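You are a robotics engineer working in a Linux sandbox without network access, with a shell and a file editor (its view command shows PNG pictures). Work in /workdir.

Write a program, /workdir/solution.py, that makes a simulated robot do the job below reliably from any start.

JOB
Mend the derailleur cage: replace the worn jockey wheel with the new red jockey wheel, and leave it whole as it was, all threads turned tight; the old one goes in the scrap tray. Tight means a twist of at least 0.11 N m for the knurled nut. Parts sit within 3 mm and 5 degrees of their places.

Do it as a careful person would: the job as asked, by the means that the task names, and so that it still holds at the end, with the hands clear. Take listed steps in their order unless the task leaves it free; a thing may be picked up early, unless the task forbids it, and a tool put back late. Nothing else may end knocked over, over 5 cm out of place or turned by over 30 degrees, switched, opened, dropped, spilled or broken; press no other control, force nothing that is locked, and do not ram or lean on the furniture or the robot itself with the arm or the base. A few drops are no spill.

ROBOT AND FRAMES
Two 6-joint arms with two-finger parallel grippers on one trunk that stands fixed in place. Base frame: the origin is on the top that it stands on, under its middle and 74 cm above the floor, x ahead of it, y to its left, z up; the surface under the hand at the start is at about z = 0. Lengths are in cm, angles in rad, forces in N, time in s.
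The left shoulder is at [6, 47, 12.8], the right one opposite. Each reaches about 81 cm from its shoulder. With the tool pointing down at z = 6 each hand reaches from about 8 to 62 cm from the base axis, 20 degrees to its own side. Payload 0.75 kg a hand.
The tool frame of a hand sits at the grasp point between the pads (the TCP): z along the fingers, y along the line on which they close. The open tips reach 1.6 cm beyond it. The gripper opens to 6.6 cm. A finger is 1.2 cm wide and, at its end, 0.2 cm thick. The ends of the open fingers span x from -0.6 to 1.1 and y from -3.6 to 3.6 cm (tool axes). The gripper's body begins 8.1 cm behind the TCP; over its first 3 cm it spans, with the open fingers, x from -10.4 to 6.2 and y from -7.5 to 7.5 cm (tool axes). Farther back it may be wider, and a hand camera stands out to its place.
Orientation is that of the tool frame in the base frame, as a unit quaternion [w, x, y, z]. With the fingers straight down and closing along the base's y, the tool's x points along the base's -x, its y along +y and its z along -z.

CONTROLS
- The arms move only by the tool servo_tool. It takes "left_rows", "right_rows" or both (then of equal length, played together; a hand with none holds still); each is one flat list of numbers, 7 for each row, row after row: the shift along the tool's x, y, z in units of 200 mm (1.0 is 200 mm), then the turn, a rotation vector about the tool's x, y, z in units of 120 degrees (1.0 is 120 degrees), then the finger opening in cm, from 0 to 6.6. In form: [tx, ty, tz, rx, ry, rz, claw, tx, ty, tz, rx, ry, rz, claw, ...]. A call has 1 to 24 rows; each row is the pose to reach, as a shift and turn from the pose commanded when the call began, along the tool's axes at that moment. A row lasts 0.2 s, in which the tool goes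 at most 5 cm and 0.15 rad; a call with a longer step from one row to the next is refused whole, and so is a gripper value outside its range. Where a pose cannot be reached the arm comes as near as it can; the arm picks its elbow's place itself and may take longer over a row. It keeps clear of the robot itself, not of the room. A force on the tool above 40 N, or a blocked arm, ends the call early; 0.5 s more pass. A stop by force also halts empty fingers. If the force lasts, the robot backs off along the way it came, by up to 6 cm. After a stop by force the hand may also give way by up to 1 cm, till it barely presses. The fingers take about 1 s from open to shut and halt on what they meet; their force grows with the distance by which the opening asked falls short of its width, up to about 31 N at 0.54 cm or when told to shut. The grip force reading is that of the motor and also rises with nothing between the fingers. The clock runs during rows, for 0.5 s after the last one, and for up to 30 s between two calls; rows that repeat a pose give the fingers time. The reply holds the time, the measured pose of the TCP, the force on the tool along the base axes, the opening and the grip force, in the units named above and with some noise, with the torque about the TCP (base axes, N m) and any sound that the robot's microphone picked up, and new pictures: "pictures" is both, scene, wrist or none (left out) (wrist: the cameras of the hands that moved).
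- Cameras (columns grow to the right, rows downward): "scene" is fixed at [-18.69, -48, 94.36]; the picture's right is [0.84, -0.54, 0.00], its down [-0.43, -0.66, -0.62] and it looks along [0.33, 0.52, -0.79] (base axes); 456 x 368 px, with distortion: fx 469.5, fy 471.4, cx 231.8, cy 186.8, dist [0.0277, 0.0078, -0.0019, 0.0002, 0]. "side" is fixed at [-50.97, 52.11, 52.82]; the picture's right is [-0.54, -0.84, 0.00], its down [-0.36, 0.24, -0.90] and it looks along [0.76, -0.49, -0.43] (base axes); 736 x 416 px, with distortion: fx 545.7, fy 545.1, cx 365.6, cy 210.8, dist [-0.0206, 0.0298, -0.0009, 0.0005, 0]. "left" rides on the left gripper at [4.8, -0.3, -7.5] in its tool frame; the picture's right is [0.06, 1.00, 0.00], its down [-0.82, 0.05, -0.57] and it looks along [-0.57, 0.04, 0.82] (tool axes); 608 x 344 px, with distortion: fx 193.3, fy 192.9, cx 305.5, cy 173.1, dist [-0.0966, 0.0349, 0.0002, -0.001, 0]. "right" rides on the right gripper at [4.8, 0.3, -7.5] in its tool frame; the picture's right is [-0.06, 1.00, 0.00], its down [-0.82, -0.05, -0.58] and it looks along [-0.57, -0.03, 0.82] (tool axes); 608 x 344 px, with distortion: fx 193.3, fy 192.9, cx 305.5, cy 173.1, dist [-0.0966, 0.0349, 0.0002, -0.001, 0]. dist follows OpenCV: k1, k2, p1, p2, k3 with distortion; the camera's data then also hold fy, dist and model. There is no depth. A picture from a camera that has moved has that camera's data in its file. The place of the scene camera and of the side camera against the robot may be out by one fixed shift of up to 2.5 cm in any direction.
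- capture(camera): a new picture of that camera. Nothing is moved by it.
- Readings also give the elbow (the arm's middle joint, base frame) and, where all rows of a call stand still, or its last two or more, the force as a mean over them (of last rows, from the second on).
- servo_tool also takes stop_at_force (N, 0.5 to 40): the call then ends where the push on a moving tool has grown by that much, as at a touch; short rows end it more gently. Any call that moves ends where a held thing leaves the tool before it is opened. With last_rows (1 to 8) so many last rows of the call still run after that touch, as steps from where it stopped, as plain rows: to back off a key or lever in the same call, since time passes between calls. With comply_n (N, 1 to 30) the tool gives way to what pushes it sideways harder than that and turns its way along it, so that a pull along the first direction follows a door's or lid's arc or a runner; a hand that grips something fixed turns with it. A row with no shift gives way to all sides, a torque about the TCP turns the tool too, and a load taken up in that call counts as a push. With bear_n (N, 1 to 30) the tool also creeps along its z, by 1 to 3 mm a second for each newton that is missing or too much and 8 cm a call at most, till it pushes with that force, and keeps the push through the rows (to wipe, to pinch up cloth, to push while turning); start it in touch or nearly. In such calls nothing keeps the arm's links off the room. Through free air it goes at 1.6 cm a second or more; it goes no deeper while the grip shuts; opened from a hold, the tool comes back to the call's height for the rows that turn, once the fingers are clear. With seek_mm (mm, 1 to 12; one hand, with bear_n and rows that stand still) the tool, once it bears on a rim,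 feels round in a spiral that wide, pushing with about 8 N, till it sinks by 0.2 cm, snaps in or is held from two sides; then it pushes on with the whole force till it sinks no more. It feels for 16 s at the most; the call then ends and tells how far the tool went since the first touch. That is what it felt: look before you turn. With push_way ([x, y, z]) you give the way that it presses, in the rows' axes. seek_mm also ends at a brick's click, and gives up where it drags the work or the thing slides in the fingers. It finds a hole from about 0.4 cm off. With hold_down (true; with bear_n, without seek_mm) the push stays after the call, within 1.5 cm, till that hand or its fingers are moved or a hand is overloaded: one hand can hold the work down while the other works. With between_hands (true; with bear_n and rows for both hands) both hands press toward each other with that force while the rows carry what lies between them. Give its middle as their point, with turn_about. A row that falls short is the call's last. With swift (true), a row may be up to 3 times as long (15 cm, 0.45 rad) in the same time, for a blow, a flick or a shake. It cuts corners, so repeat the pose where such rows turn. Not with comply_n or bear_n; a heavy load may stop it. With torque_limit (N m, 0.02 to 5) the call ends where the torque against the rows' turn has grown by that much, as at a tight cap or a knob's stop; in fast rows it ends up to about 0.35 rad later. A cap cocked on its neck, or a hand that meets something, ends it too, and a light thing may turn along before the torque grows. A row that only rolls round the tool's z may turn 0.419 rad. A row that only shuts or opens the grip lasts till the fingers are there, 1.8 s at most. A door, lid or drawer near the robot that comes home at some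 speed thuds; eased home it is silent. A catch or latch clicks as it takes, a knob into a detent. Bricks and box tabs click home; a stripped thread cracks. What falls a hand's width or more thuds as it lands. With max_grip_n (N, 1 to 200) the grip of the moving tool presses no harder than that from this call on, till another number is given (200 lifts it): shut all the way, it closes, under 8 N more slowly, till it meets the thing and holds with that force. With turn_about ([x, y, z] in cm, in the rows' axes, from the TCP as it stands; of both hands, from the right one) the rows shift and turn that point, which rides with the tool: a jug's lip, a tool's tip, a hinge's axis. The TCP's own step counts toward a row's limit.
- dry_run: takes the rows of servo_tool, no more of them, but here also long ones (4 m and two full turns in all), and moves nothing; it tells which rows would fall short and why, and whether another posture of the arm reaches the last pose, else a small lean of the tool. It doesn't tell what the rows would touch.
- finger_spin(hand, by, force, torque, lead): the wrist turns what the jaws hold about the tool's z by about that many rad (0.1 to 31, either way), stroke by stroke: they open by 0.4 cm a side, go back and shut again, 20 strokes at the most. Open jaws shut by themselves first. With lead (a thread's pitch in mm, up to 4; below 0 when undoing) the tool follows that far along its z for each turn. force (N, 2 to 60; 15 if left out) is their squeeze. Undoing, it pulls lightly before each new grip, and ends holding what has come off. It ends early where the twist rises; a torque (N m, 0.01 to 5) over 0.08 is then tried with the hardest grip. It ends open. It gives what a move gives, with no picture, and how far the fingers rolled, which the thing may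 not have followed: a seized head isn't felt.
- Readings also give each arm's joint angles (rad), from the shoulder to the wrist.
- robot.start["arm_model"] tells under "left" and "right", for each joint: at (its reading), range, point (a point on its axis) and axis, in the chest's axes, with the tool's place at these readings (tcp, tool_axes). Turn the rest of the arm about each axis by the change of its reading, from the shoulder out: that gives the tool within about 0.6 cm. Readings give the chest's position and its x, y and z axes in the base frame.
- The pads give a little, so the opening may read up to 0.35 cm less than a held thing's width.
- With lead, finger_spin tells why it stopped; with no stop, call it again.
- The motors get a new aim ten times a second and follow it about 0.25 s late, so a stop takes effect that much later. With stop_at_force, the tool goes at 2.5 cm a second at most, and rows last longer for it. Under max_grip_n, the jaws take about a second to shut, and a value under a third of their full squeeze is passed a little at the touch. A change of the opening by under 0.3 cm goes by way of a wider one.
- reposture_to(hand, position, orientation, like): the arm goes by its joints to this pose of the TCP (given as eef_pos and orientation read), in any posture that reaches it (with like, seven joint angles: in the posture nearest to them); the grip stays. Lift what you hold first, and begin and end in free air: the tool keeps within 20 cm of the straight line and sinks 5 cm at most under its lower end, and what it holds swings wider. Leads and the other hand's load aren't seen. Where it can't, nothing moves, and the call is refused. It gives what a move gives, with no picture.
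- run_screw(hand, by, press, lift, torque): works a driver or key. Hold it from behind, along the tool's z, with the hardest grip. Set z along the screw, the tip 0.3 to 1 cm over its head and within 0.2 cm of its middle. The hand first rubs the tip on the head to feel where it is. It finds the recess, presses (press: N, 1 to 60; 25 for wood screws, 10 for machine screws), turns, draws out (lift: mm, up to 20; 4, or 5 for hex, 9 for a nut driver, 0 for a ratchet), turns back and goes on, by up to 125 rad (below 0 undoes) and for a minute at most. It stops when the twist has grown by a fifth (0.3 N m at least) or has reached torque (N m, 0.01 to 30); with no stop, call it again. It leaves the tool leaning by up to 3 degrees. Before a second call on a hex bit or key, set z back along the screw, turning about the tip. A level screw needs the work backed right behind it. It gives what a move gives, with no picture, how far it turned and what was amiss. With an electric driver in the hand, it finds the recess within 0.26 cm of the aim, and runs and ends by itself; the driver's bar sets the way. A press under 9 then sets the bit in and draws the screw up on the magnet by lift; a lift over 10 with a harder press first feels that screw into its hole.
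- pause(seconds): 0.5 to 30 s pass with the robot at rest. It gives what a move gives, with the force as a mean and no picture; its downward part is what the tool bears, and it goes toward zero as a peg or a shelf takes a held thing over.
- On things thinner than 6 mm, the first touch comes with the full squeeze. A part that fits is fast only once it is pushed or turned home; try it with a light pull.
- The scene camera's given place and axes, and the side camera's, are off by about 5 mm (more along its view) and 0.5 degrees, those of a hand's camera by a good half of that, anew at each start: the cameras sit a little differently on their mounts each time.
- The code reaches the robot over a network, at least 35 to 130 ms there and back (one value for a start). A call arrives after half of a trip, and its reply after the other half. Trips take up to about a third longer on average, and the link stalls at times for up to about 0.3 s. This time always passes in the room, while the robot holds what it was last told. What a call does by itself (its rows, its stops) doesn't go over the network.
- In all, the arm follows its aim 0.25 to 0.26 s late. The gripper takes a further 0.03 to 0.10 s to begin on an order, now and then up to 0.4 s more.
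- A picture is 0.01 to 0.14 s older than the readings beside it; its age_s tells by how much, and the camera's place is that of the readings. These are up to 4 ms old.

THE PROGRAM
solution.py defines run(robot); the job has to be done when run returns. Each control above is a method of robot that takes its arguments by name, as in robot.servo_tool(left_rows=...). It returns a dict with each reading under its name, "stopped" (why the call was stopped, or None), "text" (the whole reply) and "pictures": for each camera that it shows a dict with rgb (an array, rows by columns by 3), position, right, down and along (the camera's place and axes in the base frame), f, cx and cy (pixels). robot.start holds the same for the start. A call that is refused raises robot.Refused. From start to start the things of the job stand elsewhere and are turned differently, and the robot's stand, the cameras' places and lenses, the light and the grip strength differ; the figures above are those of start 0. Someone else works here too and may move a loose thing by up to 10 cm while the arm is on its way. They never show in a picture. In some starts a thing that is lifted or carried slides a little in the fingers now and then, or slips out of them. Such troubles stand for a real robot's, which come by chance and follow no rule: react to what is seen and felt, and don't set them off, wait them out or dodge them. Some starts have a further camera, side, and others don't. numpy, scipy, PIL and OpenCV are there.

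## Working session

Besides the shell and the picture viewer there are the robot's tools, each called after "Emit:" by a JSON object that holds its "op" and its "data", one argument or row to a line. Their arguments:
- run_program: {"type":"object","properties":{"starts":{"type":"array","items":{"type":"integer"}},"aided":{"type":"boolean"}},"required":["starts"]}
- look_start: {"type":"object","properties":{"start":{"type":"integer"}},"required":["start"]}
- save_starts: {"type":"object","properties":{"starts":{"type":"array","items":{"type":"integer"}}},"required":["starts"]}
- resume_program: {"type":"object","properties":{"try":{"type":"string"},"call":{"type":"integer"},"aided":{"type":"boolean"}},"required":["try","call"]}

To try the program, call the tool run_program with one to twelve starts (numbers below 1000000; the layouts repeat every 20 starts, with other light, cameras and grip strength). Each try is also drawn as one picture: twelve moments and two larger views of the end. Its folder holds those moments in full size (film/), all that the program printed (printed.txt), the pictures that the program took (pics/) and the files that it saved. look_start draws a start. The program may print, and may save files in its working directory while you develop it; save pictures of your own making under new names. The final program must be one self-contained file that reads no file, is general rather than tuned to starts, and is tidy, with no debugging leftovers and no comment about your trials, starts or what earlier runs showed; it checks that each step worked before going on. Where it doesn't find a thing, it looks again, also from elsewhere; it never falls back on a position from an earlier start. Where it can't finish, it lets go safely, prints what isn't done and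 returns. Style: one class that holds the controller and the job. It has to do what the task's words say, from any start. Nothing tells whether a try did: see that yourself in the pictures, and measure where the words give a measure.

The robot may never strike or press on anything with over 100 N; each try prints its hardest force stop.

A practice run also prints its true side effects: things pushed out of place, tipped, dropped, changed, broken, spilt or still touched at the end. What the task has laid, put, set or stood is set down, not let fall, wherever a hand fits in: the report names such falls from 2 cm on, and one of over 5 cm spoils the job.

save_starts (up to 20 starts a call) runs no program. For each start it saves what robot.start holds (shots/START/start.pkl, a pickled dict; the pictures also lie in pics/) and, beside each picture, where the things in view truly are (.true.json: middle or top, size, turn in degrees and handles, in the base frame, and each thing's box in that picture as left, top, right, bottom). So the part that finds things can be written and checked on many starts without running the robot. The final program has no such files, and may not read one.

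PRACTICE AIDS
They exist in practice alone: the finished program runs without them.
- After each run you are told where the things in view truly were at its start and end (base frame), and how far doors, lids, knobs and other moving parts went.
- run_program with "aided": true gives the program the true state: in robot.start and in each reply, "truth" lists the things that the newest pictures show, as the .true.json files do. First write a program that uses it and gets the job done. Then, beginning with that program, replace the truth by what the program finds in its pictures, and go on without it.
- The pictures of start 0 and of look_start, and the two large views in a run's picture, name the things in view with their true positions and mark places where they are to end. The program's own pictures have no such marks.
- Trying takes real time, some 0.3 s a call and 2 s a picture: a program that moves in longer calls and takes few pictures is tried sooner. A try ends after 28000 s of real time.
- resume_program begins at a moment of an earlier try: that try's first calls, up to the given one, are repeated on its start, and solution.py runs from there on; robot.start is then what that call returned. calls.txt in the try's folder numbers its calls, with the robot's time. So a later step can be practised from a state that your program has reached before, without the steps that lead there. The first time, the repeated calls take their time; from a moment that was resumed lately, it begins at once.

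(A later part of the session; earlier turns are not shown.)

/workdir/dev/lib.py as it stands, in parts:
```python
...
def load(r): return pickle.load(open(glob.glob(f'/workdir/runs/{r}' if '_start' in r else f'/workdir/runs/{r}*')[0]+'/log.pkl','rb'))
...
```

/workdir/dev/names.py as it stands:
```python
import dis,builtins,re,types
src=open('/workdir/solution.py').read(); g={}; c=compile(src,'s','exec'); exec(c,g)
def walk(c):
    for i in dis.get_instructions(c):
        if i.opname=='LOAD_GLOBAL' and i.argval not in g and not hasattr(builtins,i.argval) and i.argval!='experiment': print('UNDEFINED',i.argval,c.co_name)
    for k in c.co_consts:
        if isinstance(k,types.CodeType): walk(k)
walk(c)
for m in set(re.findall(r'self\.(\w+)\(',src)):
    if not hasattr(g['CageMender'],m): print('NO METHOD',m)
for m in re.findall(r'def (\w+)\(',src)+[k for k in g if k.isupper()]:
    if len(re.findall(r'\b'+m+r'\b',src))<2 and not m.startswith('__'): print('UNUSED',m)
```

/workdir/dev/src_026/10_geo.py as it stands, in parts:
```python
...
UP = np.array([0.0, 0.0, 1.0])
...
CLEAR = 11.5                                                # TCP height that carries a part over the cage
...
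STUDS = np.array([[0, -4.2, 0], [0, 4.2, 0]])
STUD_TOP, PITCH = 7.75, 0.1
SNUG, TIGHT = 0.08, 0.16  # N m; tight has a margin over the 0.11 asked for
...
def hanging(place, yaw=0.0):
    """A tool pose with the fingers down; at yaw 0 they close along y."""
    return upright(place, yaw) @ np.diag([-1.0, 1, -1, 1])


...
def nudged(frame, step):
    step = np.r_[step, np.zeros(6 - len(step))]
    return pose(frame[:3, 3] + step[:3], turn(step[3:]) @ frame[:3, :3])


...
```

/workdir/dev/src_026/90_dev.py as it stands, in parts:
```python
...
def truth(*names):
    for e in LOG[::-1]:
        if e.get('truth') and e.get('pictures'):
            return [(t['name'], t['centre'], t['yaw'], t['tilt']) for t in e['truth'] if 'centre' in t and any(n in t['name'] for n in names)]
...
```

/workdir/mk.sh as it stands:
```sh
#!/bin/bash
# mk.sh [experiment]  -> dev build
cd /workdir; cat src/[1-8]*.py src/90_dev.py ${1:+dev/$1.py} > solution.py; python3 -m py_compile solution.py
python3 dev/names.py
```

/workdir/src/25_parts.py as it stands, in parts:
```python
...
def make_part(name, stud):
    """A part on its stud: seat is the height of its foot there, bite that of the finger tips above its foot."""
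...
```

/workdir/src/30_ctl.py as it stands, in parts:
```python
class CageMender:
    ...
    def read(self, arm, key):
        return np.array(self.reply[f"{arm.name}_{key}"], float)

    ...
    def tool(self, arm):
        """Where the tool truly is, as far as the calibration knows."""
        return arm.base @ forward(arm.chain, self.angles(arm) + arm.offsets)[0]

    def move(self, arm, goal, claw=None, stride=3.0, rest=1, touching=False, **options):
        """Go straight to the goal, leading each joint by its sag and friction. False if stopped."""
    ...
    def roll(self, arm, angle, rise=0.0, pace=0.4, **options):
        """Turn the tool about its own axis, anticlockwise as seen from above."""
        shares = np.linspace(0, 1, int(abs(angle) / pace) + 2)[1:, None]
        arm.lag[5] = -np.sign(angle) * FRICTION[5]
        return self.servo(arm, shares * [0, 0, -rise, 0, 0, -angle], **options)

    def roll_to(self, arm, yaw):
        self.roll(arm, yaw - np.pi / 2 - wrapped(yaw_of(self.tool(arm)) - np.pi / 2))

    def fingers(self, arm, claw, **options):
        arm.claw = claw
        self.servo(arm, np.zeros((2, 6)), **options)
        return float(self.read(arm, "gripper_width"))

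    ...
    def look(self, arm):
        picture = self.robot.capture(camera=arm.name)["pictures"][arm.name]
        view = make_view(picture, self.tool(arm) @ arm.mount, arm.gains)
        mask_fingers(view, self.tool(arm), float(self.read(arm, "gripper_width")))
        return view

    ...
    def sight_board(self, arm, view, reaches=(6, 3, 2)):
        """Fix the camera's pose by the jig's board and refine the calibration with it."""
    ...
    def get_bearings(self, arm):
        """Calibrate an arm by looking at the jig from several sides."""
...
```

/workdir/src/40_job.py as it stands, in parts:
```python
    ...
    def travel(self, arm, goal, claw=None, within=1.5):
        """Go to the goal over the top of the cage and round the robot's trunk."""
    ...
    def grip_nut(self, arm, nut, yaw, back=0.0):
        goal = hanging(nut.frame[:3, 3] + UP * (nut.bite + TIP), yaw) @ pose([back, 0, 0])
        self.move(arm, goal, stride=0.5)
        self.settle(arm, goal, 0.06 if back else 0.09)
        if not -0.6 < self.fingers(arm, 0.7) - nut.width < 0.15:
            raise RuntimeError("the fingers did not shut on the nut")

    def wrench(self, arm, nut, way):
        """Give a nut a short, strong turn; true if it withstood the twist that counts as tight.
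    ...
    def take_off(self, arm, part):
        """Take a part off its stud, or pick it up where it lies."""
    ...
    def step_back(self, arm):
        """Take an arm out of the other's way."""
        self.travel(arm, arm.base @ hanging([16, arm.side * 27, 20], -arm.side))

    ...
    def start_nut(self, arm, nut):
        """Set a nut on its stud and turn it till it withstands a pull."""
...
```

```bash
cd /workdir && sed -n 419,540p src/40_job.py; cat src/90_dev.py; cat src/25_parts.py; cat dev/x13.py; cat dev/nuts.py
```

```text
    def start_nut(self, arm, nut):
        """Set a nut on its stud and turn it till it withstands a pull."""
        top, sweep = nut.stud + UP * STUD_TOP, np.pi + 0.8
        self.travel(arm, self.holding_at(arm, top + UP, np.pi))
        for _ in range(6):
            self.sight_board(arm, self.check_hold(arm))
            self.settle(arm, self.holding_at(arm, top + 0.15 * UP, np.pi), 0.05, 20)
            for depth in (0.1, 0.25, 0.4):
                self.move(arm, self.holding_at(arm, top - depth * UP, np.pi), stride=0.1, touching=True)
                if self.push(arm) > 4:
                    break
            out('nut at', self.foot(arm) - top)  # DEV
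            self.roll(arm, -sweep, pace=0.25)
            nut.frame = pose(np.r_[top[:2], self.foot(arm)[2]])
            if not self.comes_up(arm, nut):
                nut.frame = pose(top - UP * PITCH / 2)
                self.fingers(arm, 3.0)
                return
            self.roll_to(arm, np.pi)
        raise RuntimeError("the nut does not take the thread")

    def screw_on(self, nut):
        """Run a nut down till it is snug, then wrench it till it has twice withstood the full twist."""
        arm = self.right
        if nut.mounted:
            self.travel(arm, hanging(nut.stud + UP * CLEAR, np.pi), 3.0)
        else:
            self.take_off(arm, nut)
            self.start_nut(arm, nut)
        for _ in range(24):
            self.roll_to(arm, np.pi)
            self.grip_nut(arm, nut, np.pi)
            snug = not self.roll(arm, -np.pi, -PITCH / 2, pace=0.2, torque_limit=SNUG)
            turned = abs(wrapped(yaw_of(self.tool(arm)) - np.pi))
            nut.frame[2, 3] = max(nut.frame[2, 3] - PITCH * turned / (2 * np.pi), nut.seat)
            self.fingers(arm, 3.0)
            if snug and turned < 1:
                break
        else:
            raise RuntimeError("the nut does not come snug")
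        out('snug at', nut.frame[2, 3] - nut.seat)  # DEV
        if nut.frame[2, 3] > nut.seat + 0.25:
            self.take_off(arm, nut)
            raise RuntimeError("the nut jammed above its seat")
        proofs = 0
        for _ in range(12):
            proofs += self.wrench(arm, nut, -1)
            self.look(arm); out('wrenched', proofs, truth('nut'))  # DEV
            if proofs == 2:
                self.move(arm, nudged(self.tool(arm), UP * 3), stride=1.0)
                return
        raise RuntimeError("the nut does not come tight")

    def get_ready(self):
        """Calibrate both arms and make sure that everything for the job is there."""
        for arm in (self.left, self.right):
            place = carry(inv(arm.base), self.tool(arm)[:3, 3])
            self.move(arm, arm.base @ hanging([20, place[1], max(place[2], 27)]))
            self.step_back(arm)
        for arm in (self.left, self.right):
            self.get_bearings(arm)
            self.step_back(arm)
        stud = self.worn_stud(self.right)
        self.parts = [make_part("nut", place) for place in STUDS] + [make_part("cage plate", np.zeros(3))]
        self.parts += [make_part(name, stud) for name in ("dust cover", "bearing seal", "worn wheel", "new wheel")]
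        new = self.parts[-1]
        new.mounted, new.frame = False, None
        self.locate(self.right, new)

    def recover(self):
        """After a mishap: let go of what is fast, set down what is loose, and get clear of the work."""
        for arm in (self.left, self.right):
            tool = self.tool(arm)
            if arm.load and arm.load.mounted:
                self.let_go(arm)
            elif not arm.load and arm.claw < 1:
                self.fingers(arm, min(self.read(arm, "gripper_width") + 1.3, OPEN))
            if tool[2, 3] < CLEAR - 0.5:
                self.move(arm, nudged(tool, UP * (CLEAR - tool[2, 3])), stride=0.5)
            self.look(arm); out(truth('nut', 'plate', 'seal', 'cover', 'wheel'))  # DEV
            if arm.load:
                self.set_down(arm, self.parking_place(arm, arm.load))
        self.step_back(self.left)

    def attempt(self, what, step, *things, tries=6):
        for count in range(tries):
            try:
                if count:
                    self.recover()
                step(*things)
                return True
            except (RuntimeError, self.robot.Refused) as mishap:
                print(len(LOG), end=' '); out('MISHAP', what, mishap)  # DEV
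                print(f"Trouble while trying to {what}: {mishap}.")
        return False

    def run(self):
        if not self.attempt("find the cage and the new wheel", self.get_ready, tries=3):
            print("Not done: nothing has been touched, the worn wheel is still in the cage.")
            return
        *nuts, plate, cover, seal, worn, new = self.parts
        steps = [(f"take the {part.name} off", self.put_aside, part) for part in (*nuts, plate, cover, seal)]
        steps += [("put the worn wheel in the scrap tray", self.scrap, worn)]
        steps += [(f"put the {part.name} on", self.put_on, part) for part in (new, seal, cover, plate)]
        steps += [("screw a nut on tight", self.screw_on, nut) for nut in nuts]
        undone, blocked = [], False
        for what, step, part in steps:
            if blocked:
                undone.append(what)
            elif not self.attempt(what, step, part):
                undone.append(what)
                self.attempt("let go", self.recover, tries=2)
                blocked = step in (self.put_aside, self.put_on) or worn.mounted
        self.attempt("get the hands clear", self.step_back, self.right, tries=2)
        print("Not done: " + "; ".join(undone) if undone else "The cage is mended.")


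# ======== development wrapper
import pickle, time, traceback
np.set_printoptions(precision=2, suppress=True, linewidth=220)
LOG = []
def out(*a): print(*a, file=open('out.txt', 'a'))
class Proxy:
    def __init__(s, r): s._r = r; s.start = r.start; s.Refused = r.Refused; s.job = None; LOG.append(dict(r.start, tag='start', fn='start'))
    def __getattr__(s, n):
        f = getattr(s._r, n)
        def call(**k):
            o = f(**k); st = [x.name for x in traceback.extract_stack()[:-1]]; st = st[len(st) - st[::-1].index('run'):]
            e = dict(o, tag='/'.join(x for x in st if x not in ('servo', 'experiment')), fn=n, args=k); LOG.append(e); j = s.job
            h = k.get('hand') or k.get('camera') or ('left' if 'left_rows' in k else 'right' if 'right_rows' in k else s.h); s.h = h
            if j and h in ('left', 'right'):
                a = getattr(j, h); old = j.reply
                if 't' in o and h + '_eef_pos' in o: j.reply = o
                T = j.tool(a); e.update(load=a.load and a.load.name, hold=a.hold, tool=T, camera=T @ a.mount, gains=a.gains, hand=h, lag=a.lag.copy(), q=j.angles(a), w=float(j.read(a, 'gripper_width')))
                if n != 'capture':
                    extra = [l for l in o['text'].split('\n') if not l.startswith(('left', 'right', 'chest', 't:'))]
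                    out(len(LOG) - 1, e['tag'][-40:], h[0], o.get('t'), T[:3, 3], 'tilt', np.degrees(T[:2, 2]).round(1), 'yaw %.0f' % np.degrees(yaw_of(T)), 'F', j.read(a, 'contact_force'), 'Mz', j.read(a, 'moment')[2],
                        'w', e['w'], 'g', j.read(a, 'gripper_force'), {x: y for x, y in k.items() if 'rows' not in x} or '', *[x[:110] for x in extra])
                else: out(len(LOG) - 1, 'PIC', e['tag'][-40:])
                j.reply = old
            return o
        return call
def truth(*names):
    for e in LOG[::-1]:
        if e.get('truth') and e.get('pictures'):
            return [(t['name'], t['centre'], t['yaw'], t['tilt']) for t in e['truth'] if 'centre' in t and any(n in t['name'] for n in names)]
def true_hold(j, a):
    o = np.array([12, round(inv(j.right.base)[1, 3] / 5) * 5, 0]); T = j.tool(a); p = a.load; key = p.name.split()[-1]
    c = [t for t in LOG[-1].get('truth') or [] if key in t['name'] and 'centre' in t and norm(t['centre'] - o - T[:3, 3]) < 3]
    return ('true', carry(inv(T), c[0]['centre'] - o - UP * (p.height if p.round else 1.3) / 2) - a.hold[:3, 3], c[0]['tilt']) if c else ''
def run(robot):
    p = Proxy(robot); t0 = time.process_time()
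    try:
        p.job = j = CageMender(p)
        experiment(j) if 'experiment' in globals() else j.run()
    except Exception:
        traceback.print_exc(); out(traceback.format_exc())
    finally:
        print('calls', len(LOG), 'pics', sum(bool(e.get('pictures')) for e in LOG), 'cpu %.0f' % (time.process_time() - t0))
        pickle.dump(LOG, open('log.pkl', 'wb'))
def resumed(j, *arms):
    global find_board
    old = find_board
    def find_board(v, c):
        f, m = old(v, c); mid = np.array([np.mean(BOARD_X), np.mean(BOARD_Y), 0])
        return (f if f[0, 0] > 0 else f @ upright(mid, np.pi) @ pose(-mid)), m
    j.robot.start = dict(j.robot.start, pictures={})
    for a in arms:
        j.get_bearings(a)
        if len(arms) > 1: j.step_back(a)


# ---------------------------------------------------------------- parts

def brass(colour):
    return np.clip((yellowness(colour) - 0.11) / 0.08, 0, 1.5)


def green(colour):
    return np.clip((colour[..., 1] - colour[..., ::2].max(-1)) / (colour.sum(-1) + 30) / 0.07, 0, 1.5)


def red(colour):
    return np.clip((redness(colour) - 0.15) / 0.15, 0, 1.5)


def brown(colour):
    return np.clip(warmth(colour) / 0.08, 0, 1.5)


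def pale(colour):
    return np.log(colour.min(-1) + 15) / 0.25


def dark(colour):
    return -np.log(colour.max(-1) + 15) / 0.25


def feature(edge, tone, wall=0.0, margin=0.2):
    """An edge of a part's top face: the tone falls across it; wide margins mark a ragged edge."""
    return Record(edge=edge, tone=tone, wall=wall, margin=margin)


def plate_features():
    end = ring(STUDS[1], 1.45, 24)[:, 1:7]
    quarter = np.hstack([straight([0.97, 0, 0], [0.97, 1.9, 0], [1, 0, 0], 4),
                         straight([0.97, 1.9, 0], [1.42, 3.9, 0], [1, 0, 0], 5), end])
    rim = np.hstack([quarter * [x, y, 1] for x in (-1, 1) for y in (-1, 1)])
    return [feature(rim, dark, 0.4)]


def make_part(name, stud):
    """A part on its stud: seat is the height of its foot there, bite that of the finger tips above its foot."""
    origin = np.zeros(3)
    seat, height, width, bite, features = {
        "nut": (7.12, 1.08, 1.9, 0.3, [feature(ring(origin, 0.92), brass, 1.08)]),
        "cage plate": (6.7, 0.42, 0.62, 0.6, plate_features()),
        "dust cover": (6.23, 0.45, 2.1, 0.15, [feature(ring(origin, 1.05), pale, 0.2),
                                               feature(ring(origin, -0.5, 12), pale)]),
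        "bearing seal": (5.83, 0.4, 2.7, 0.09, [feature(ring(origin, 1.35), green, 0.4),
                                                feature(ring(origin, -0.48, 12), green, 0.2)]),
        "worn wheel": (5.02, 0.8, 5.45, 0.1, [feature(ring(origin, 2.3), dark, margin=0.8),
                                              feature(ring(origin, -0.92), brown)]),
        "new wheel": (5.02, 0.8, 5.45, 0.1, [feature(ring(origin, 2.3), red, margin=0.8),
                                             feature(ring(origin, -0.92), red)]),
    }[name]
    return Record(name=name, seat=seat, height=height, width=width, bite=bite, features=features,
                  round=name != "cage plate", stud=stud, mounted=True, frame=pose(stud + seat * UP), yaw=0.0)


def spot_part(view, part, centre, reach):
    """Likely poses of the part's foot on the level of centre, best first."""
    cell = max(0.07, reach / 160)
    points, colours, seen = plan_view(view, centre + part.height * UP, reach + 6.5, cell)
    border, size = int(6.4 / cell), len(points)
    tones = [np.where(seen, item.tone(colours), np.nan).astype(np.float32) for item in part.features]

    def shifted(image, offset):
        column, row = border + np.round(offset[:2] / cell).astype(int)
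        return image[row:row + size - 2 * border, column:column + size - 2 * border]

    def match(yaw):
        total, count = 0, 0
        for item, tone in zip(part.features, tones):
            for point, _, outward in zip(*item.edge @ turn(UP * yaw).T):
                fall = shifted(tone, point - item.margin * outward) - shifted(tone, point + item.margin * outward)
                total, count = total + np.nan_to_num(np.clip(fall, -0.5, 1), nan=0.3), count + 1
        return cv2.GaussianBlur(total / count, (0, 0), 0.07 / cell)

    yaws = np.zeros(1) if part.round else np.arange(-np.pi / 2, np.pi / 2, np.pi / 48)
    matches = np.array([match(yaw) for yaw in yaws])
    best, places, found = matches.max(0), shifted(points, np.zeros(2)) - part.height * UP, []
    while best.max() > 0.5 and len(found) < 5:
        peak = np.unravel_index(best.argmax(), best.shape)
        found.append(Record(frame=upright(places[peak], yaws[matches.argmax(0)[peak]]), match=best[peak]))
        best[norm(places - places[peak]) < 2] = 0
    return found


def fit_part(view, part, frame, doubt=(0.3, 0.3, 1e-3, 1e-4, 1e-4, 0.1), reaches=(5, 3, 2)):
    outline = [(silhouette(item.edge, item.wall, frame @ pose(part.height * UP), view),
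                lambda inside, outside, tone=item.tone: 0.15 * (tone(inside) - tone(outside)))
               for item in part.features if item.margin < 0.5]
    return fit_outline(view, outline, frame, np.r_[doubt[:5], 1e-4 if part.round else doubt[5]], reaches)


def spot_tray(view, centre):
    """The pose of the tray's floor, with y along its length, and whether all of the tray is seen."""
    points, colours, seen = plan_view(view, np.r_[centre[:2], TRAY_TOP], 25, 0.25)
    yellow = cv2.morphologyEx(((brass(colours) > 0.7) & seen).astype(np.float32), cv2.MORPH_OPEN, np.ones((2, 2)))
    densest = np.unravel_index(cv2.GaussianBlur(yellow, (0, 0), 20).argmax(), yellow.shape)
    patch = points[(yellow > 0) & (norm(points - points[densest]) < 11)][:, :2]
    if len(patch) < 400:
        return None, False
    middle, (width, length), degrees = cv2.minAreaRect(patch.astype(np.float32))
    return (upright([*middle, TRAY_FLOOR], np.radians(degrees + 90 * (width > length))),
            np.all(abs(np.sort([width, length]) - 2 * TRAY_HALF) < 1.4))
def experiment(j):
    a = j.right; resumed(j, a)
    j.parts = nuts = [make_part('nut', s) for s in STUDS]
    for nut in nuts:
        nut.mounted = False; nut.frame = pose([5.8, nut.stud[1] / 2 - 2, BOARD_TOP])
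    for nut in nuts:
        def tr(): j.look(a); return min(truth('nut'), key=lambda t: abs(t[1][1] - nut.stud[1]) + 100 * (t[1][2] < 5))
        def sweep(step, n):
            m = []
            for k in range(n):
                j.roll(a, step, pace=0.06); M = j.read(a, 'moment')[2]; t = tr(); m.append('%.0f%s:%.2f' % (t[2], '' if t[1][2] > 7.65 else '_', M))
                if len(m) > 2 and m[-1].split(':')[0] == m[-3].split(':')[0]: break
            print(*m)
        j.take_off(a, nut); j.start_nut(a, nut); print(tr())
        for k in range(11):
            j.roll_to(a, np.pi); j.grip_nut(a, nut, np.pi)
            s = j.roll(a, -np.pi if k < 10 else -1.2, -PITCH / 2, pace=0.2, torque_limit=SNUG); nut.frame[2, 3] -= PITCH / 2
            j.fingers(a, 3.0); print(s, tr()[1][2], tr()[2], end='; ')
        print()
        j.roll_to(a, np.pi); j.grip_nut(a, nut, np.pi); sweep(-0.1, 36); j.fingers(a, 3.0)
        j.roll_to(a, 0.5); j.grip_nut(a, nut, 0.5); sweep(0.1, 12); j.fingers(a, 3.0)
        j.move(a, nudged(j.tool(a), UP * 3))
import sys; exec(open('/workdir/dev/lib.py').read())
import os
for d in sorted(glob.glob(f'/workdir/runs/{sys.argv[1]}_start*')):
    L=load(os.path.basename(d)); tot=0; res=[]; prev=None; park=None
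    for i,e in enumerate(L):
        if 'start_nut/check_hold' in e['tag'] and e.get('truth'):
            tot=0; park=[(t['yaw']) for t in e['truth'] if 'nut' in t['name'] and t['centre'][2]>8.5]; first=None
        if e['tag'].endswith(('start_nut/roll','screw_on/roll')):
            a=(yaw_of(L[i-1]['tool'])-yaw_of(e['tool'])+0.3)%(2*np.pi)-0.3; tot+=np.degrees(a)
            if e['stopped'] and first is None: first=round(tot)
        if e['tag'].endswith('screw_on/look') and e.get('truth'):
            T=e['tool']; c=[t for t in e['truth'] if 'nut' in t['name'] and t['centre'][2]>7]; c=(max if T[1,3]>0 else min)(c,key=lambda t:t['centre'][1])
            r=(round(T[1,3]/5),park,first,round(tot),c['yaw'],c['centre'][2],round((park[0]-c['yaw'])%360) if park else None)
            if res and res[-1][0]==r[0]: res[-1]=r
            else: res.append(r)
    worn=[t['centre'][1] for t in L[0]['truth'] if 'worn' in t['name']]
    print(os.path.basename(d),worn,res)
```

```bash
cd /workdir && ls runs | tail -30; ls runs/031_start8; cat runs/034*/printed.txt | tail -120 | cut -c1-200
```

```text
024_start4
024_start5
025_start3
025_start4
025_start5
026_start10
026_start11
026_start12
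026_start13
026_start14
026_start16
026_start4
026_start7
026_start8
026_start9
027_start4
028_start8
029_start8
030_start8
031_start120
031_start17
031_start18
031_start19
031_start221
031_start322
031_start423
031_start8
032_start322
033_start8
034_start8
calls.txt
film
film.png
log.pkl
out.txt
pics
printed.txt
solution.py
('knurled nut', [12.0, -4.2, 8.2], 135.0, 0)
True 8.1 -44.0; True 8.1 137.0; True 8.0 -43.0; True 8.0 137.0; True 7.9 -43.0; True 7.9 138.0; True 7.8 -41.0; True 7.8 139.0; True 7.7 -41.0; True 7.7 140.0; True 7.7 71.0; 
66:0.04 60:0.06 54:0.05 49:0.04 43:0.08 37:0.09 32:0.03 26:0.09 21:0.12 15:0.13 12:0.14 10:0.21 8:0.20 8:0.16 7:0.24 2:0.24 0:0.26 0:0.22 0:0.28
0:-0.23 0:-0.17 0:-0.20
('knurled nut', [12.0, 4.2, 8.2], 130.0, 0)
True 8.2 -49.0; True 8.1 133.0; True 8.1 -47.0; True 8.0 134.0; True 8.0 -45.0; True 7.9 136.0; True 7.9 -43.0; True 7.8 138.0; True 7.8 -41.0; True 7.7 139.0; True 7.7 71.0; 
66:0.02 60:0.07 55:0.09 49:0.05 44:0.05 39:-0.01 32:0.02 27:0.06 21:0.04 16:0.03 10:0.07 5:0.11 -1:0.09 -6:0.19 -10:0.19 -12:0.24 -14:0.19 -14:0.20 -16:0.23 -21:0.25 -22:0.26 -22:0.23 -22:0.28
-17:-0.23 -12:-0.21 -6:-0.18 0:-0.13 5:-0.06 12:-0.06 17:-0.07 23:-0.07 29:-0.05 35:-0.07 40:-0.05 46:-0.06
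calls 481 pics 123 cpu 8
```

```bash
cd /workdir && cat dev/x12.py; cat runs/033*/printed.txt | cut -c1-1500; cat runs/032*/printed.txt | cut -c1-1500; cat dev/nuts2.py; python3 dev/nuts2.py 026 031 | cut -c1-220
```

```text
def experiment(j):
    a = j.right; a.claw = 0.7
    def tr(): j.look(a); return min(truth('nut'), key=lambda t: t[1][1] + 100 * (t[1][2] < 7))
    def sweep(step, n):
        m = []
        for k in range(n):
            j.roll(a, step); j.servo(a, np.zeros((3, 6))); M = j.read(a, 'moment')[2]; t = tr(); m.append('%.0f%s:%.2f' % (t[2], '' if t[1][2] > 7.65 else '_', M))
        print(*m)
    j.roll(a, -2.1); sweep(-0.08, 24); sweep(0.08, 24); sweep(-0.08, 24)
15:0.06 11:0.04 6:0.08 2:0.09 -3:0.02 -7:0.06 -12:0.08 -17:0.05 -22:0.01 -26:0.07 -31:0.08 -35:0.05 -40:0.09 -45:0.06 -49_:0.05 -54_:0.01 -59_:0.01 -63_:0.05 -68_:0.05 -69_:0.21 -69_:0.10 -69_:0.22 -69_:0.20 -69_:0.12
-69_:-0.08 -69_:-0.20 -69_:-0.07 -69_:-0.07 -69_:-0.10 -68_:-0.11 -68_:-0.05 -68_:-0.06 -68_:0.04 -68_:-0.13 -68_:-0.07 -68_:0.04 -68_:-0.08 -68_:-0.08 -68_:-0.09 -68_:-0.06 -68_:-0.07 -68_:-0.09 -68_:-0.04 -68_:-0.16 -68_:-0.10 -68_:-0.12 -68_:-0.15 -68_:-0.16
-68_:-0.04 -68_:0.01 -68_:0.00 -68_:0.05 -68_:0.07 -68_:0.03 -68_:0.04 -68_:0.02 -68_:0.05 -68_:0.04 -68_:0.04 -68_:0.05 -68_:0.00 -68_:0.10 -68_:0.08 -68_:0.06 -68_:0.04 -68_:0.03 -68_:0.05 -68_:0.05 -68_:0.08 -68_:0.03 -68_:0.06 -68_:0.00
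calls 220 pics 74 cpu 2
38:0.08 34:0.04 30:0.03 25:0.06 20:0.08 16:0.06 12:0.12 7:0.08 4:0.27 -1:0.16 -2:0.14 -2:0.15 -2:0.08 -2:0.10 -2:0.12 -2:0.07 -2:0.11 -2:0.09 -2:0.12 -2:0.19 -2:0.09 -2:0.19 -2:0.15 -2:0.10
0:-0.20 2:-0.10 4:-0.17 7:-0.20 11:-0.19 16:-0.16 21:-0.03 24:-0.09 29:-0.08 33:-0.08 38:-0.05 43:-0.07 47:-0.05 51:-0.09 56:-0.03 61:-0.06 65:-0.02 70:-0.03 74:-0.06 79:-0.06 83:-0.06 88:-0.06 92:-0.06 97:-0.04
93:0.05 89:0.07 84:0.05 80:0.03 75:0.03 70:0.08 66:0.07 61:0.05 57:0.03 52:0.06 48:0.03 44:0.08 38:0.06 34:0.02 30:0.09 25:0.07 21:0.11 16:0.04 12:0.02 9:0.10 4:0.19 0:0.14 0:0.09 0:0.09
calls 220 pics 74 cpu 2
import sys; exec(open('/workdir/dev/lib.py').read())
import os
R=[]
for d in sorted(sum([glob.glob(f'/workdir/runs/{r}_start*') for r in sys.argv[1:]],[])):
    L=load(os.path.basename(d))
    for i,e in enumerate(L):
        if e['tag'].endswith('start_nut/roll'):
            k=i
            while not L[k].get('pictures'): k-=1
            t0=[t for t in L[k]['truth'] if 'nut' in t['name'] and t['centre'][2]>8.5][0]
            k=i+1; pulls=[]
            while 'comes_up' in L[k]['tag']: pulls.append(L[k]['right_contact_force'][2]); k+=1
            fin=None; fz=[]
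            for x in L[k:]:
                if x['tag'].endswith('start_nut/roll'): break
                if x['tag'].endswith('screw_on/roll'): fz.append(round(x['right_contact_force'][2]))
                if x.get('pictures'):
                    c=[t for t in x['truth'] if 'nut' in t['name'] and t['centre'][2]>7 and abs(t['centre'][1]-t0['centre'][1])<1]
                    if c: fin=c[0]
            if fin: R.append((round((t0['yaw']-fin['yaw']+60)%360-60),os.path.basename(d),t0['yaw'],t0['tilt'],'yaw0 %.0f'%np.degrees(yaw_of(L[i-1]['tool'])),'F',L[i-1]['right_contact_force'],e['right_contact_force'],'dz %.2f'%(e['tool'][2,3]-L[i-1]['tool'][2,3]),'pull',pulls))
for r in sorted(R): print(*r)
-2 031_start423 -1.0 0 yaw0 -180 F [0.2, 0.1, 5.6] [-0.6, -0.1, 4.4] dz -0.05 pull [-2.1, -12.4, -1.5]
1 026_start11 -3.0 0 yaw0 -180 F [0.3, -1.5, 6.5] [2.0, -4.2, 8.9] dz -0.04 pull [-10.4, 2.2]
2 026_start4 0.0 1 yaw0 -180 F [0.2, 0.2, 8.8] [-0.1, 0.5, 3.5] dz -0.07 pull [-11.9, 0.9]
2 031_start322 0.0 0 yaw0 -180 F [-1.4, -6.1, 17.8] [-0.8, -6.7, 13.7] dz -0.09 pull [-0.8, -11.2, 4.5]
11 031_start120 -5.0 1 yaw0 -180 F [0.0, 0.2, 3.5] [0.4, 3.0, 4.2] dz -0.07 pull [-7.7, -1.0]
16 031_start322 -5.0 1 yaw0 -180 F [-0.7, -0.3, 7.1] [-0.9, 2.4, 5.9] dz -0.06 pull [-1.7, -15.2, -3.2]
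51 026_start14 -30.0 0 yaw0 180 F [-0.3, -0.8, 6.0] [0.8, -1.4, 9.4] dz -0.07 pull [-8.7, -3.1]
51 026_start4 -5.0 1 yaw0 180 F [-0.2, 4.3, 6.9] [-1.0, 3.1, 3.6] dz -0.07 pull [-10.6, -0.2]
54 026_start12 0.0 0 yaw0 180 F [-1.4, 4.2, 5.7] [-0.4, 2.3, 5.0] dz -0.10 pull [-12.8, -1.6]
55 026_start12 -4.0 0 yaw0 -180 F [0.3, 0.1, 8.1] [-1.4, 0.4, 8.7] dz -0.08 pull [-5.3, -15.5, 3.8]
55 031_start120 -18.0 0 yaw0 -180 F [-0.2, -0.4, 7.1] [-0.6, 0.6, 4.7] dz -0.06 pull [-10.1, -5.0]
55 031_start221 -27.0 0 yaw0 -180 F [-0.4, 0.6, 6.2] [-2.0, -1.5, 3.6] dz -0.09 pull [-5.9, -11.7, 4.1]
58 026_start16 -18.0 0 yaw0 -180 F [0.9, 3.6, 10.1] [0.9, 1.3, 4.9] dz -0.07 pull [-0.3, -8.9, 2.7]
59 026_start11 -10.0 1 yaw0 180 F [2.0, 3.1, 5.5] [2.2, 4.8, 4.5] dz -0.08 pull [-7.5, 3.0]
66 031_start8 -3.0 0 yaw0 180 F [-1.1, -1.3, 7.6] [-1.4, -0.7, 4.3] dz -0.05 pull [-12.7, -7.0]
68 026_start9 -5.0 0 yaw0 180 F [0.8, 2.5, 6.2] [2.3, 4.7, 0.5] dz -0.08 pull [-15.3, -4.2]
68 031_start8 -6.0 1 yaw0 -180 F [-0.3, 1.8, 0.7] [-0.1, 2.9, 2.6] dz -0.14 pull [-16.5, -5.5]
69 026_start13 -5.0 0 yaw0 180 F [-0.6, 1.1, 4.6] [-1.5, 1.3, 2.0] dz -0.09 pull [-10.3, -6.3]
69 026_start14 -11.0 1 yaw0 -180 F [-1.0, -2.0, 6.2] [-1.0, -2.1, 5.6] dz -0.07 pull [-5.3, -18.4, 1.7]
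69 026_start16 -21.0 0 yaw0 -180 F [-1.4, 2.7, 4.8] [-1.0, 2.2, -0.3] dz -0.04 pull [-15.0, -8.3]
69 026_start7 -5.0 1 yaw0 180 F [1.0, 1.6, 5.9] [1.7, -1.2, 2.2] dz -0.08 pull [-4.5, -16.4, 0.3]
69 026_start9 -25.0 0 yaw0 -180 F [1.2, 1.9, 8.0] [1.4, 1.2, 6.6] dz -0.07 pull [-10.0, -3.3]
70 026_start10 -4.0 1 yaw0 180 F [2.5, 4.7, 2.3] [3.0, 11.7, 0.6] dz -0.10 pull [-8.2, -1.1]
70 026_start10 1.0 0 yaw0 180 F [0.3, 6.4, 5.0] [3.1, 6.4, 6.0] dz -0.05 pull [-9.8, -4.0]
70 026_start7 -4.0 0 yaw0 -180 F [-1.3, 0.6, 9.2] [-1.2, -0.4, 6.6] dz -0.07 pull [-15.6, -5.4]
70 031_start19 -33.0 1 yaw0 180 F [-0.5, -0.9, 4.2] [-1.0, -3.1, 5.5] dz -0.07 pull [-5.1, -11.5, 2.8]
71 026_start13 1.0 0 yaw0 180 F [-0.3, -2.3, 10.5] [0.7, -2.9, 7.4] dz -0.09 pull [-13.5, -4.9]
71 031_start221 -31.0 0 yaw0 -180 F [1.3, 1.4, 9.4] [2.5, 2.5, 4.5] dz -0.05 pull [-11.2, -3.7]
72 031_start18 -3.0 1 yaw0 180 F [-0.1, -1.4, 11.3] [-0.1, -1.8, 8.0] dz -0.05 pull [-10.3, -1.0]
```

```bash
cd /workdir && cat dev/lib.py; python3 - <<'E'
exec(open('/workdir/dev/lib.py').read())
L=load('031_start8')
for t in L[0]['truth']: print(t)
print()
for e in L[::-1]:
    if e.get('truth') and e.get('pictures'):
        for t in e['truth']: print(t)
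        break
print(L[-1]['text'])
E
```

```text
import pickle,glob,sys
exec(''.join(open(f).read() for f in sorted(glob.glob('/workdir/src/[1-8]*.py'))))
np.set_printoptions(precision=2,suppress=True,linewidth=200)
def load(r): return pickle.load(open(glob.glob(f'/workdir/runs/{r}' if '_start' in r else f'/workdir/runs/{r}*')[0]+'/log.pkl','rb'))
def V(e): return make_view(e['pictures'][e['hand']],e['camera'],e['gains'])
def plan(e,c,reach,S=380,grid=.5,gain=1.3):
    v=V(e); P,C,_=plan_view(v,np.array(c,float),reach,2*reach/(S-1)); im=np.clip(C[:S,:S,::-1]*gain,0,255).astype('u1').copy()
    for a in np.arange(-int(reach/grid),int(reach/grid)+1)*grid:
        k=int(round((a/reach+1)/2*(S-1))); l=6 if abs(a-round(a))<1e-6 else 3
        cv2.line(im,(k,S//2-l),(k,S//2+l),(0,255,255)); cv2.line(im,(S//2-l,k),(S//2+l,k),(0,255,255))
    return im
def grid(ims,cols,f='a'):
    ims=list(ims)
    while len(ims)%cols: ims.append(ims[0]*0)
    cv2.imwrite(f'/workdir/v/{f}.png',np.vstack([np.hstack(ims[i:i+cols]) for i in range(0,len(ims),cols)]))
def overlay(v,fit,S=300,text='',pad=12):
    d=fit.drawn; d=d[in_frame(v,d,-20)]; c=(d.max(0)+d.min(0))/2; r=np.ptp(d,axis=0).max()/2+pad; k=S/2/r
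    im=cv2.warpAffine(np.clip(v.image[...,::-1]*1.3,0,255).astype('u1'),np.array([[k,0,S/2-k*c[0]],[0,k,S/2-k*c[1]]]),(S,S),flags=cv2.INTER_CUBIC)
    for p,f,u in zip(fit.drawn,fit.fits,fit.usable): cv2.circle(im,tuple(((p-c)*k+S/2).round().astype(int).tolist()),1,(255,255,0) if f else (255,0,255) if u else (0,0,0),-1)
    cv2.putText(im,text,(3,12),0,.4,(0,255,255)); return im
def V(e):
    v=make_view(e['pictures'][e['hand']],e['camera'],e['gains']); mask_fingers(v,e['tool'],e['w']); return v
{'name': 'red jockey wheel', 'centre': [12.0, 4.2, 5.4], 'size': [5.4, 5.4, 0.8], 'yaw': -90.0, 'tilt': 0, 'foot_top_z': [5.0, 5.8]}
{'name': 'bearing seal', 'centre': [12.0, 4.2, 6.0], 'size': [2.7, 2.7, 0.4], 'yaw': -90.0, 'tilt': 0, 'foot_top_z': [5.8, 6.2]}
{'name': 'red jockey wheel', 'centre': [10.0, -26.8, 2.2], 'size': [5.4, 5.4, 0.8], 'yaw': -73.0, 'tilt': 0, 'foot_top_z': [1.8, 2.6]}
{'name': 'bearing seal', 'centre': [12.0, -4.2, 6.0], 'size': [2.7, 2.7, 0.4], 'yaw': -90.0, 'tilt': 0, 'foot_top_z': [5.8, 6.2]}
{'name': 'dust cover', 'centre': [12.0, -4.2, 6.4], 'size': [2.1, 2.1, 0.4], 'yaw': -90.0, 'tilt': 0, 'foot_top_z': [6.2, 6.7]}
{'name': 'cage plate', 'centre': [12.0, 0.0, 7.3], 'size': [11.3, 2.9, 1.3], 'yaw': -90.0, 'tilt': 0, 'foot_top_z': [6.7, 8.0]}
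{'name': 'knurled nut', 'centre': [12.0, 4.2, 7.7], 'size': [1.9, 1.9, 1.1], 'yaw': -90.0, 'tilt': 0, 'foot_top_z': [7.1, 8.2]}
{'name': 'knurled nut', 'centre': [12.0, -4.2, 7.7], 'size': [1.9, 1.9, 1.1], 'yaw': -90.0, 'tilt': 0, 'foot_top_z': [7.1, 8.2]}
{'name': 'worn jockey wheel', 'centre': [12.0, -4.2, 5.4], 'size': [5.4, 5.4, 0.8], 'yaw': -90.0, 'tilt': 0, 'foot_top_z': [5.0, 5.8]}
{'name': 'scrap tray', 'top': [12.0, 28.0, 0.4], 'size': [12.4, 9.4], 'yaw': -90.0}
{'name': 'leaflet', 'centre': [36.8, 6.5, 13.3], 'size': [42.0, 19.3, 26.5], 'yaw': -105.0, 'tilt': 0, 'foot_top_z': [0.0, 26.5]}
{'name': 'oil can', 'centre': [49.8, 43.0, 9.3], 'size': [18.6, 7.8, 18.6], 'yaw': -104.0, 'tilt': 0, 'foot_top_z': [0.0, 18.6], 'handles': [[47.6, 34.2, 6.0]]}
{'name': 'scrap tray', 'centre': [12.0, 28.0, 1.5], 'size': [13.0, 10.0, 3.0], 'yaw': -90.0, 'tilt': 0, 'foot_top_z': [0.0, 3.0]}
{'name': 'wheel rest', 'centre': [10.0, -26.8, 0.9], 'size': [9.0, 7.5, 1.8], 'yaw': -73.0, 'tilt': 0, 'foot_top_z': [0.0, 1.8]}

{'name': 'red jockey wheel', 'centre': [12.0, 4.2, 5.4], 'size': [5.4, 5.4, 0.8], 'yaw': -90.0, 'tilt': 0, 'foot_top_z': [5.0, 5.8]}
{'name': 'bearing seal', 'centre': [12.0, 4.2, 6.0], 'size': [2.7, 2.7, 0.4], 'yaw': -90.0, 'tilt': 0, 'foot_top_z': [5.8, 6.2]}
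{'name': 'dust cover', 'centre': [12.0, 4.2, 6.4], 'size': [2.1, 2.1, 0.4], 'yaw': -90.0, 'tilt': 0, 'foot_top_z': [6.2, 6.7]}
{'name': 'red jockey wheel', 'centre': [12.0, -4.2, 5.4], 'size': [5.4, 5.4, 0.8], 'yaw': -133.0, 'tilt': 0, 'foot_top_z': [5.0, 5.8]}
{'name': 'bearing seal', 'centre': [12.0, -4.2, 6.0], 'size': [2.7, 2.7, 0.4], 'yaw': -90.0, 'tilt': 0, 'foot_top_z': [5.8, 6.2]}
{'name': 'dust cover', 'centre': [12.0, -4.2, 6.4], 'size': [2.1, 2.1, 0.4], 'yaw': -90.0, 'tilt': 0, 'foot_top_z': [6.2, 6.7]}
{'name': 'cage plate', 'centre': [12.1, 0.0, 7.3], 'size': [11.3, 2.9, 1.3], 'yaw': -90.0, 'tilt': 0, 'foot_top_z': [6.7, 8.0]}
{'name': 'knurled nut', 'centre': [12.0, 4.2, 7.6], 'size': [1.9, 1.9, 1.1], 'yaw': -74.0, 'tilt': 0, 'foot_top_z': [7.1, 8.2]}
{'name': 'knurled nut', 'centre': [12.0, -4.2, 7.6], 'size': [1.9, 1.9, 1.1], 'yaw': -69.0, 'tilt': 0, 'foot_top_z': [7.1, 8.2]}
{'name': 'worn jockey wheel', 'centre': [12.3, 28.0, 0.8], 'size': [5.4, 5.4, 0.8], 'yaw': -90.0, 'tilt': 0, 'foot_top_z': [0.4, 1.2]}
{'name': 'scrap tray', 'top': [12.0, 28.0, 0.4], 'size': [12.4, 9.4], 'yaw': -90.0}
{'name': 'scrap tray', 'centre': [12.0, 28.0, 1.5], 'size': [13.0, 10.0, 3.0], 'yaw': -90.0, 'tilt': 0, 'foot_top_z': [0.0, 3.0]}
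{'name': 'leaflet', 'centre': [36.9, 6.5, 13.3], 'size': [42.0, 19.3, 26.5], 'yaw': -105.0, 'tilt': 0, 'foot_top_z': [0.0, 26.5]}
{'name': 'wheel rest', 'centre': [10.0, -26.8, 0.9], 'size': [9.0, 7.5, 1.8], 'yaw': -73.0, 'tilt': 0, 'foot_top_z': [0.0, 1.8]}
{'name': 'oil can', 'centre': [49.8, 43.0, 9.3], 'size': [18.6, 7.8, 18.6], 'yaw': -104.0, 'tilt': 0, 'foot_top_z': [0.0, 18.6], 'handles': [[47.6, 34.2, 6.0]]}
t: 1527.7
left_eef_pos: [16.42, 27.45, 20.17]
left_orientation: [0.006, 0.482, 0.876, 0.006]
left_contact_force: [-0.4, -0.7, -0.1]
left_mean force: [0.3, 0.04, -0.03]
left_moment: [0.01, 0.0, 0.02]
left_gripper_width: 6.59
left_gripper_force: 0.1
left_joint angles: [1.094, -0.456, 0.0, 2.1, -0.016, 1.494, 0.089]
left_elbow: [2.39, 53.98, 42.39]
right_eef_pos: [15.72, -26.63, 20.49]
right_orientation: [-0.001, -0.442, 0.897, 0.015]
right_contact_force: [0.6, 0.6, 1.5]
right_mean force: [0.98, 0.05, 1.42]
right_moment: [0.0, 0.04, 0.05]
right_gripper_width: 2.99
right_gripper_force: 0.0
right_joint angles: [1.103, -0.45, 0.0, 2.086, 0.024, 1.491, 0.183]
right_elbow: [2.5, -53.91, 42.41]
right joints allow a turn about the tool's z of: [2.793, -3.142]
chest position: [-0.02, 0.0, 12.79]
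chest axes: [[1.0, 0.0, 0.0], [0.0, 1.0, 0.0], [0.0, 0.0, 1.0]]
```

```bash
cd /workdir && grep -n "put_on\|screw_on" runs/031_start8/out.txt | awk '$1>0' | sed -n '1,400p' | grep -n "look_down\|let_go" | tail -12 | cut -c1-170; cat runs/0[23]*/out.txt | grep -o -i "sound.*\|crack.*\|click.*\|thud.*" | sort | uniq -c | sort -rn | head
```

```text
239:794:735 attempt/put_on/let_go/fingers r 936.6 [-0.01 -4.33  7.93] tilt [0.  0.2] yaw -0 F [ 0.2 -0.2 -0.1] Mz 0.01 w 3.35 g 0.1 
240:795:736 attempt/put_on/let_go/move r 938.1 [ 0.07 -4.43 10.96] tilt [ 0.3 -0.2] yaw -0 F [ 0.2 -1.  -2. ] Mz 0.0 w 3.35 g 0.1 
241:796:737 attempt/put_on/look_down/travel/move r 939.1 [ 0.07 -4.39 11.46] tilt [ 0.3 -0.2] yaw -0 F [-0.5 -0.8 -2. ] Mz 0.0 w 3.35 g 0.0 
242:797:738 attempt/put_on/look_down/travel/move r 940.1 [ 3.   -4.12 11.52] tilt [-0.1 -0. ] yaw -0 F [-1.5 -4.5 -0.9] Mz -0.03 w 6.55 g 0.0 
243:798:739 attempt/put_on/look_down/travel/move r 941.3 [ 2.84 -4.13 11.55] tilt [ 0.  -0.1] yaw -0 F [0.9 1.4 0.3] Mz 0.03 w 6.55 g 0.0 
244:799:740 PIC attempt/put_on/look_down/look
290:861:794 attempt/put_on/let_go/move r 1003.2 [0.01 0.18 8.97] tilt [ 0.1 -0.2] yaw 90 F [-0.6 -3.6  3.8] Mz 0.02 w 0.47 g 32.6 
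291:862:795 attempt/put_on/let_go/fingers r 1004.6 [0.05 0.31 8.94] tilt [0.2 0.2] yaw 90 F [ 0.1 -2.3 -0.5] Mz 0.01 w 1.87 g 0.2 
292:863:796 attempt/put_on/let_go/move r 1006.2 [ 0.02  0.26 11.95] tilt [ 0.1 -0.3] yaw 90 F [ 0.5 -1.6 -1.8] Mz 0.0 w 1.87 g 0.1 
293:864:797 attempt/put_on/look_down/travel/move r 1009.8 [ 2.81  0.22 11.82] tilt [0.2 0.8] yaw 0 F [-0.6 -2.2  1.1] Mz 0.07 w 6.59 g 0.0 
294:865:798 attempt/put_on/look_down/travel/move r 1011.0 [ 2.79  0.11 11.53] tilt [-0.   0.1] yaw -0 F [1.  2.  1.5] Mz 0.06 w 6.59 g 0.2 
295:866:799 PIC attempt/put_on/look_down/look
      1 thud stopped in row 8 (left hand): the held thing left the tool; the commanded pose is now the measured one
      1 thud stopped in row 12 (left hand): the held thing left the tool; the commanded pose is now the measured one
      1 thud
```

Emit:
{"op": "resume_program", "data": {
  "try": "031_start8",
  "call": 799,
  "aided": true
}}

```text
start 8: the program ran to its end; ended at 1522 s after 495 calls; force stops 0; side effects: none; picture: runs/035_start8/film.png
truly, at the start (base frame, cm): red jockey wheel middle [12.0, 4.2, 5.4], turned -90.0 degrees; bearing seal middle [12.0, 4.2, 6.0], turned -90.0 degrees; red jockey wheel middle [10.0, -26.8, 2.2], turned -73.0 degrees; bearing seal middle [12.0, -4.2, 6.0], turned -90.0 degrees; dust cover middle [12.0, -4.2, 6.4], turned -90.0 degrees; cage plate middle [12.0, 0.0, 7.3], turned -90.0 degrees; knurled nut middle [12.0, 4.2, 7.7], turned -90.0 degrees; knurled nut middle [12.0, -4.2, 7.7], turned -90.0 degrees; worn jockey wheel middle [12.0, -4.2, 5.4], turned -90.0 degrees; scrap tray top [12.0, 28.0, 0.4], turned -90.0 degrees; leaflet middle [36.8, 6.5, 13.3], turned -105.0 degrees; oil can middle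 [49.8, 43.0, 9.3], turned -104.0 degrees; scrap tray middle [12.0, 28.0, 1.5], turned -90.0 degrees; wheel rest middle [10.0, -26.8, 0.9], turned -73.0 degrees
truly, at the end (base frame, cm): red jockey wheel middle [12.0, 4.2, 5.4], turned -90.0 degrees; bearing seal middle [12.0, 4.2, 6.0], turned -90.0 degrees; dust cover middle [12.0, 4.2, 6.4], turned -90.0 degrees; red jockey wheel middle [12.0, -4.2, 5.4], turned -133.0 degrees; bearing seal middle [12.0, -4.2, 6.0], turned -90.0 degrees; dust cover middle [12.0, -4.2, 6.4], turned -90.0 degrees; cage plate middle [12.0, 0.1, 7.3], turned -90.0 degrees; knurled nut middle [12.0, 4.2, 7.7], turned 4.0 degrees; knurled nut middle [12.0, -4.2, 7.7], turned -2.0 degrees; worn jockey wheel middle [12.3, 28.0, 0.8], turned -90.0 degrees; scrap tray top [12.0, 28.0, 0.4], turned -90.0 degrees; scrap tray middle [12.0, 28.0, 1.5], turned -90.0 degrees; leaflet middle [36.9, 6.5, 13.3], turned -105.0 degrees; wheel rest middle [10.0, -26.8, 0.9], turned -73.0 degrees; oil can middle [49.8, 43.0, 9.3], turned -104.0 degrees
('knurled nut', [12.0, -4.2, 8.2], 132.0, 0)
True 8.2 -47.0; True 8.1 133.0; True 8.1 -45.0; True 8.0 135.0; True 8.0 -45.0; True 7.9 136.0; True 7.9 -43.0; True 7.8 137.0; True 7.8 -42.0; True 7.7 138.0; True 7.7 70.0; 
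65:0.07 59:0.04 54:0.08 48:0.10 42:0.09 36:0.03 31:0.10 25:0.06 20:0.05 14:0.07 8:0.04 2:0.05 -3:0.08 -9:0.02 -15:0.07 -21:0.04 -26:0.07 -32:0.09 -37:0.06 -43:0.09 -49:0.06 -55_:0.04 -61_:0.02 -67_:0.06 -69_:0.17 -69_:0.18 -69_:0.19
-65_:-0.09 -59_:-0.09 -53_:-0.04 -48:-0.03 -42:-0.09 -36:-0.04 -30:-0.05 -25:-0.06 -19:-0.06 -13:-0.06 -7:-0.06 -2:-0.06
('knurled nut', [12.0, 4.2, 8.2], 133.0, 0)
True 8.1 -45.0; True 8.1 135.0; True 8.0 -45.0; True 8.0 136.0; True 7.9 -43.0; True 7.9 138.0; True 7.8 -41.0; True 7.8 139.0; True 7.7 -40.0; True 7.7 140.0; True 7.7 72.0; 
67:0.01 61:0.06 56:0.08 50:0.06 44:0.05 38:0.05 33:0.07 27:0.06 21:0.06 16:0.04 10:0.08 4:0.09 -1:0.07 -7:0.06 -13:0.06 -18:0.05 -24:0.11 -30:0.10 -35_:0.06 -41_:0.06 -47_:0.06 -53_:0.08 -57_:0.18 -57_:0.23 -57_:0.16
-57_:-0.23 -53_:-0.07 -48_:-0.04 -42_:-0.10 -36_:-0.06 -30:-0.05 -24:-0.03 -19:-0.07 -13:-0.01 -7:-0.08 -1:-0.03 4:-0.03
calls 496 pics 142 cpu 8
```

```bash
cd /workdir && cat > dev/xlib.py <<'E'
def nut_truth(j, nut): j.look(j.right); return min(truth('nut'), key=lambda t: abs(t[1][1] - nut.stud[1]) + 100 * (t[1][2] < 5))
def sweep(j, nut, step, n):
    m = []; a = j.right
    for k in range(n):
        j.roll(a, step, pace=0.08); M = j.read(a, 'moment')[2]; t = nut_truth(j, nut); m.append('%.0f%s:%.2f' % (t[2], '' if t[1][2] > 7.65 else '_', M))
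        if len(m) > 2 and m[-1].split(':')[0] == m[-3].split(':')[0]: break
    print(*m)
def run_down(j, nut, n=11):
    a = j.right
    for k in range(n):
        j.roll_to(a, np.pi); j.grip_nut(a, nut, np.pi)
        s = j.roll(a, -np.pi if k < n - 1 else -1.2, -PITCH / 2, pace=0.3, torque_limit=SNUG); nut.frame[2, 3] -= PITCH / 2
        j.fingers(a, 3.0)
    j.roll_to(a, np.pi); j.grip_nut(a, nut, np.pi); sweep(j, nut, -0.15, 24); j.fingers(a, 3.0); nut.frame[2, 3] = nut.seat
E
cat dev/xlib.py > dev/x14.py; cat >> dev/x14.py <<'E'
def experiment(j):
    a = j.right; j.move(a, a.base @ hanging([20, -47, 27])); j.step_back(a); j.get_bearings(a)
    j.parts = nuts = [make_part('nut', s) for s in STUDS]
    for nut in nuts:
        j.travel(a, hanging(nut.stud + UP * CLEAR), 3.0); j.sight_board(a, j.look(a))
        j.grip_nut(a, nut, 0); j.fingers(a, 3.0)
        for _ in range(2): j.wrench(a, nut, 1); print(nut_truth(j, nut))
        j.roll_to(a, 0); j.grip_nut(a, nut, 0); j.roll(a, 1.5); j.fingers(a, 3.0); print('loosened', nut_truth(j, nut))
        j.roll_to(a, np.pi); j.grip_nut(a, nut, np.pi); sweep(j, nut, -0.15, 24); j.fingers(a, 3.0)
        j.take_off(a, nut); print('off', nut_truth(j, nut))
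        j.start_nut(a, nut); print('started', nut_truth(j, nut))
        run_down(j, nut)
        j.move(a, nudged(j.tool(a), UP * 3))
E
./mk.sh x14
```

```text
UNUSED resumed
```

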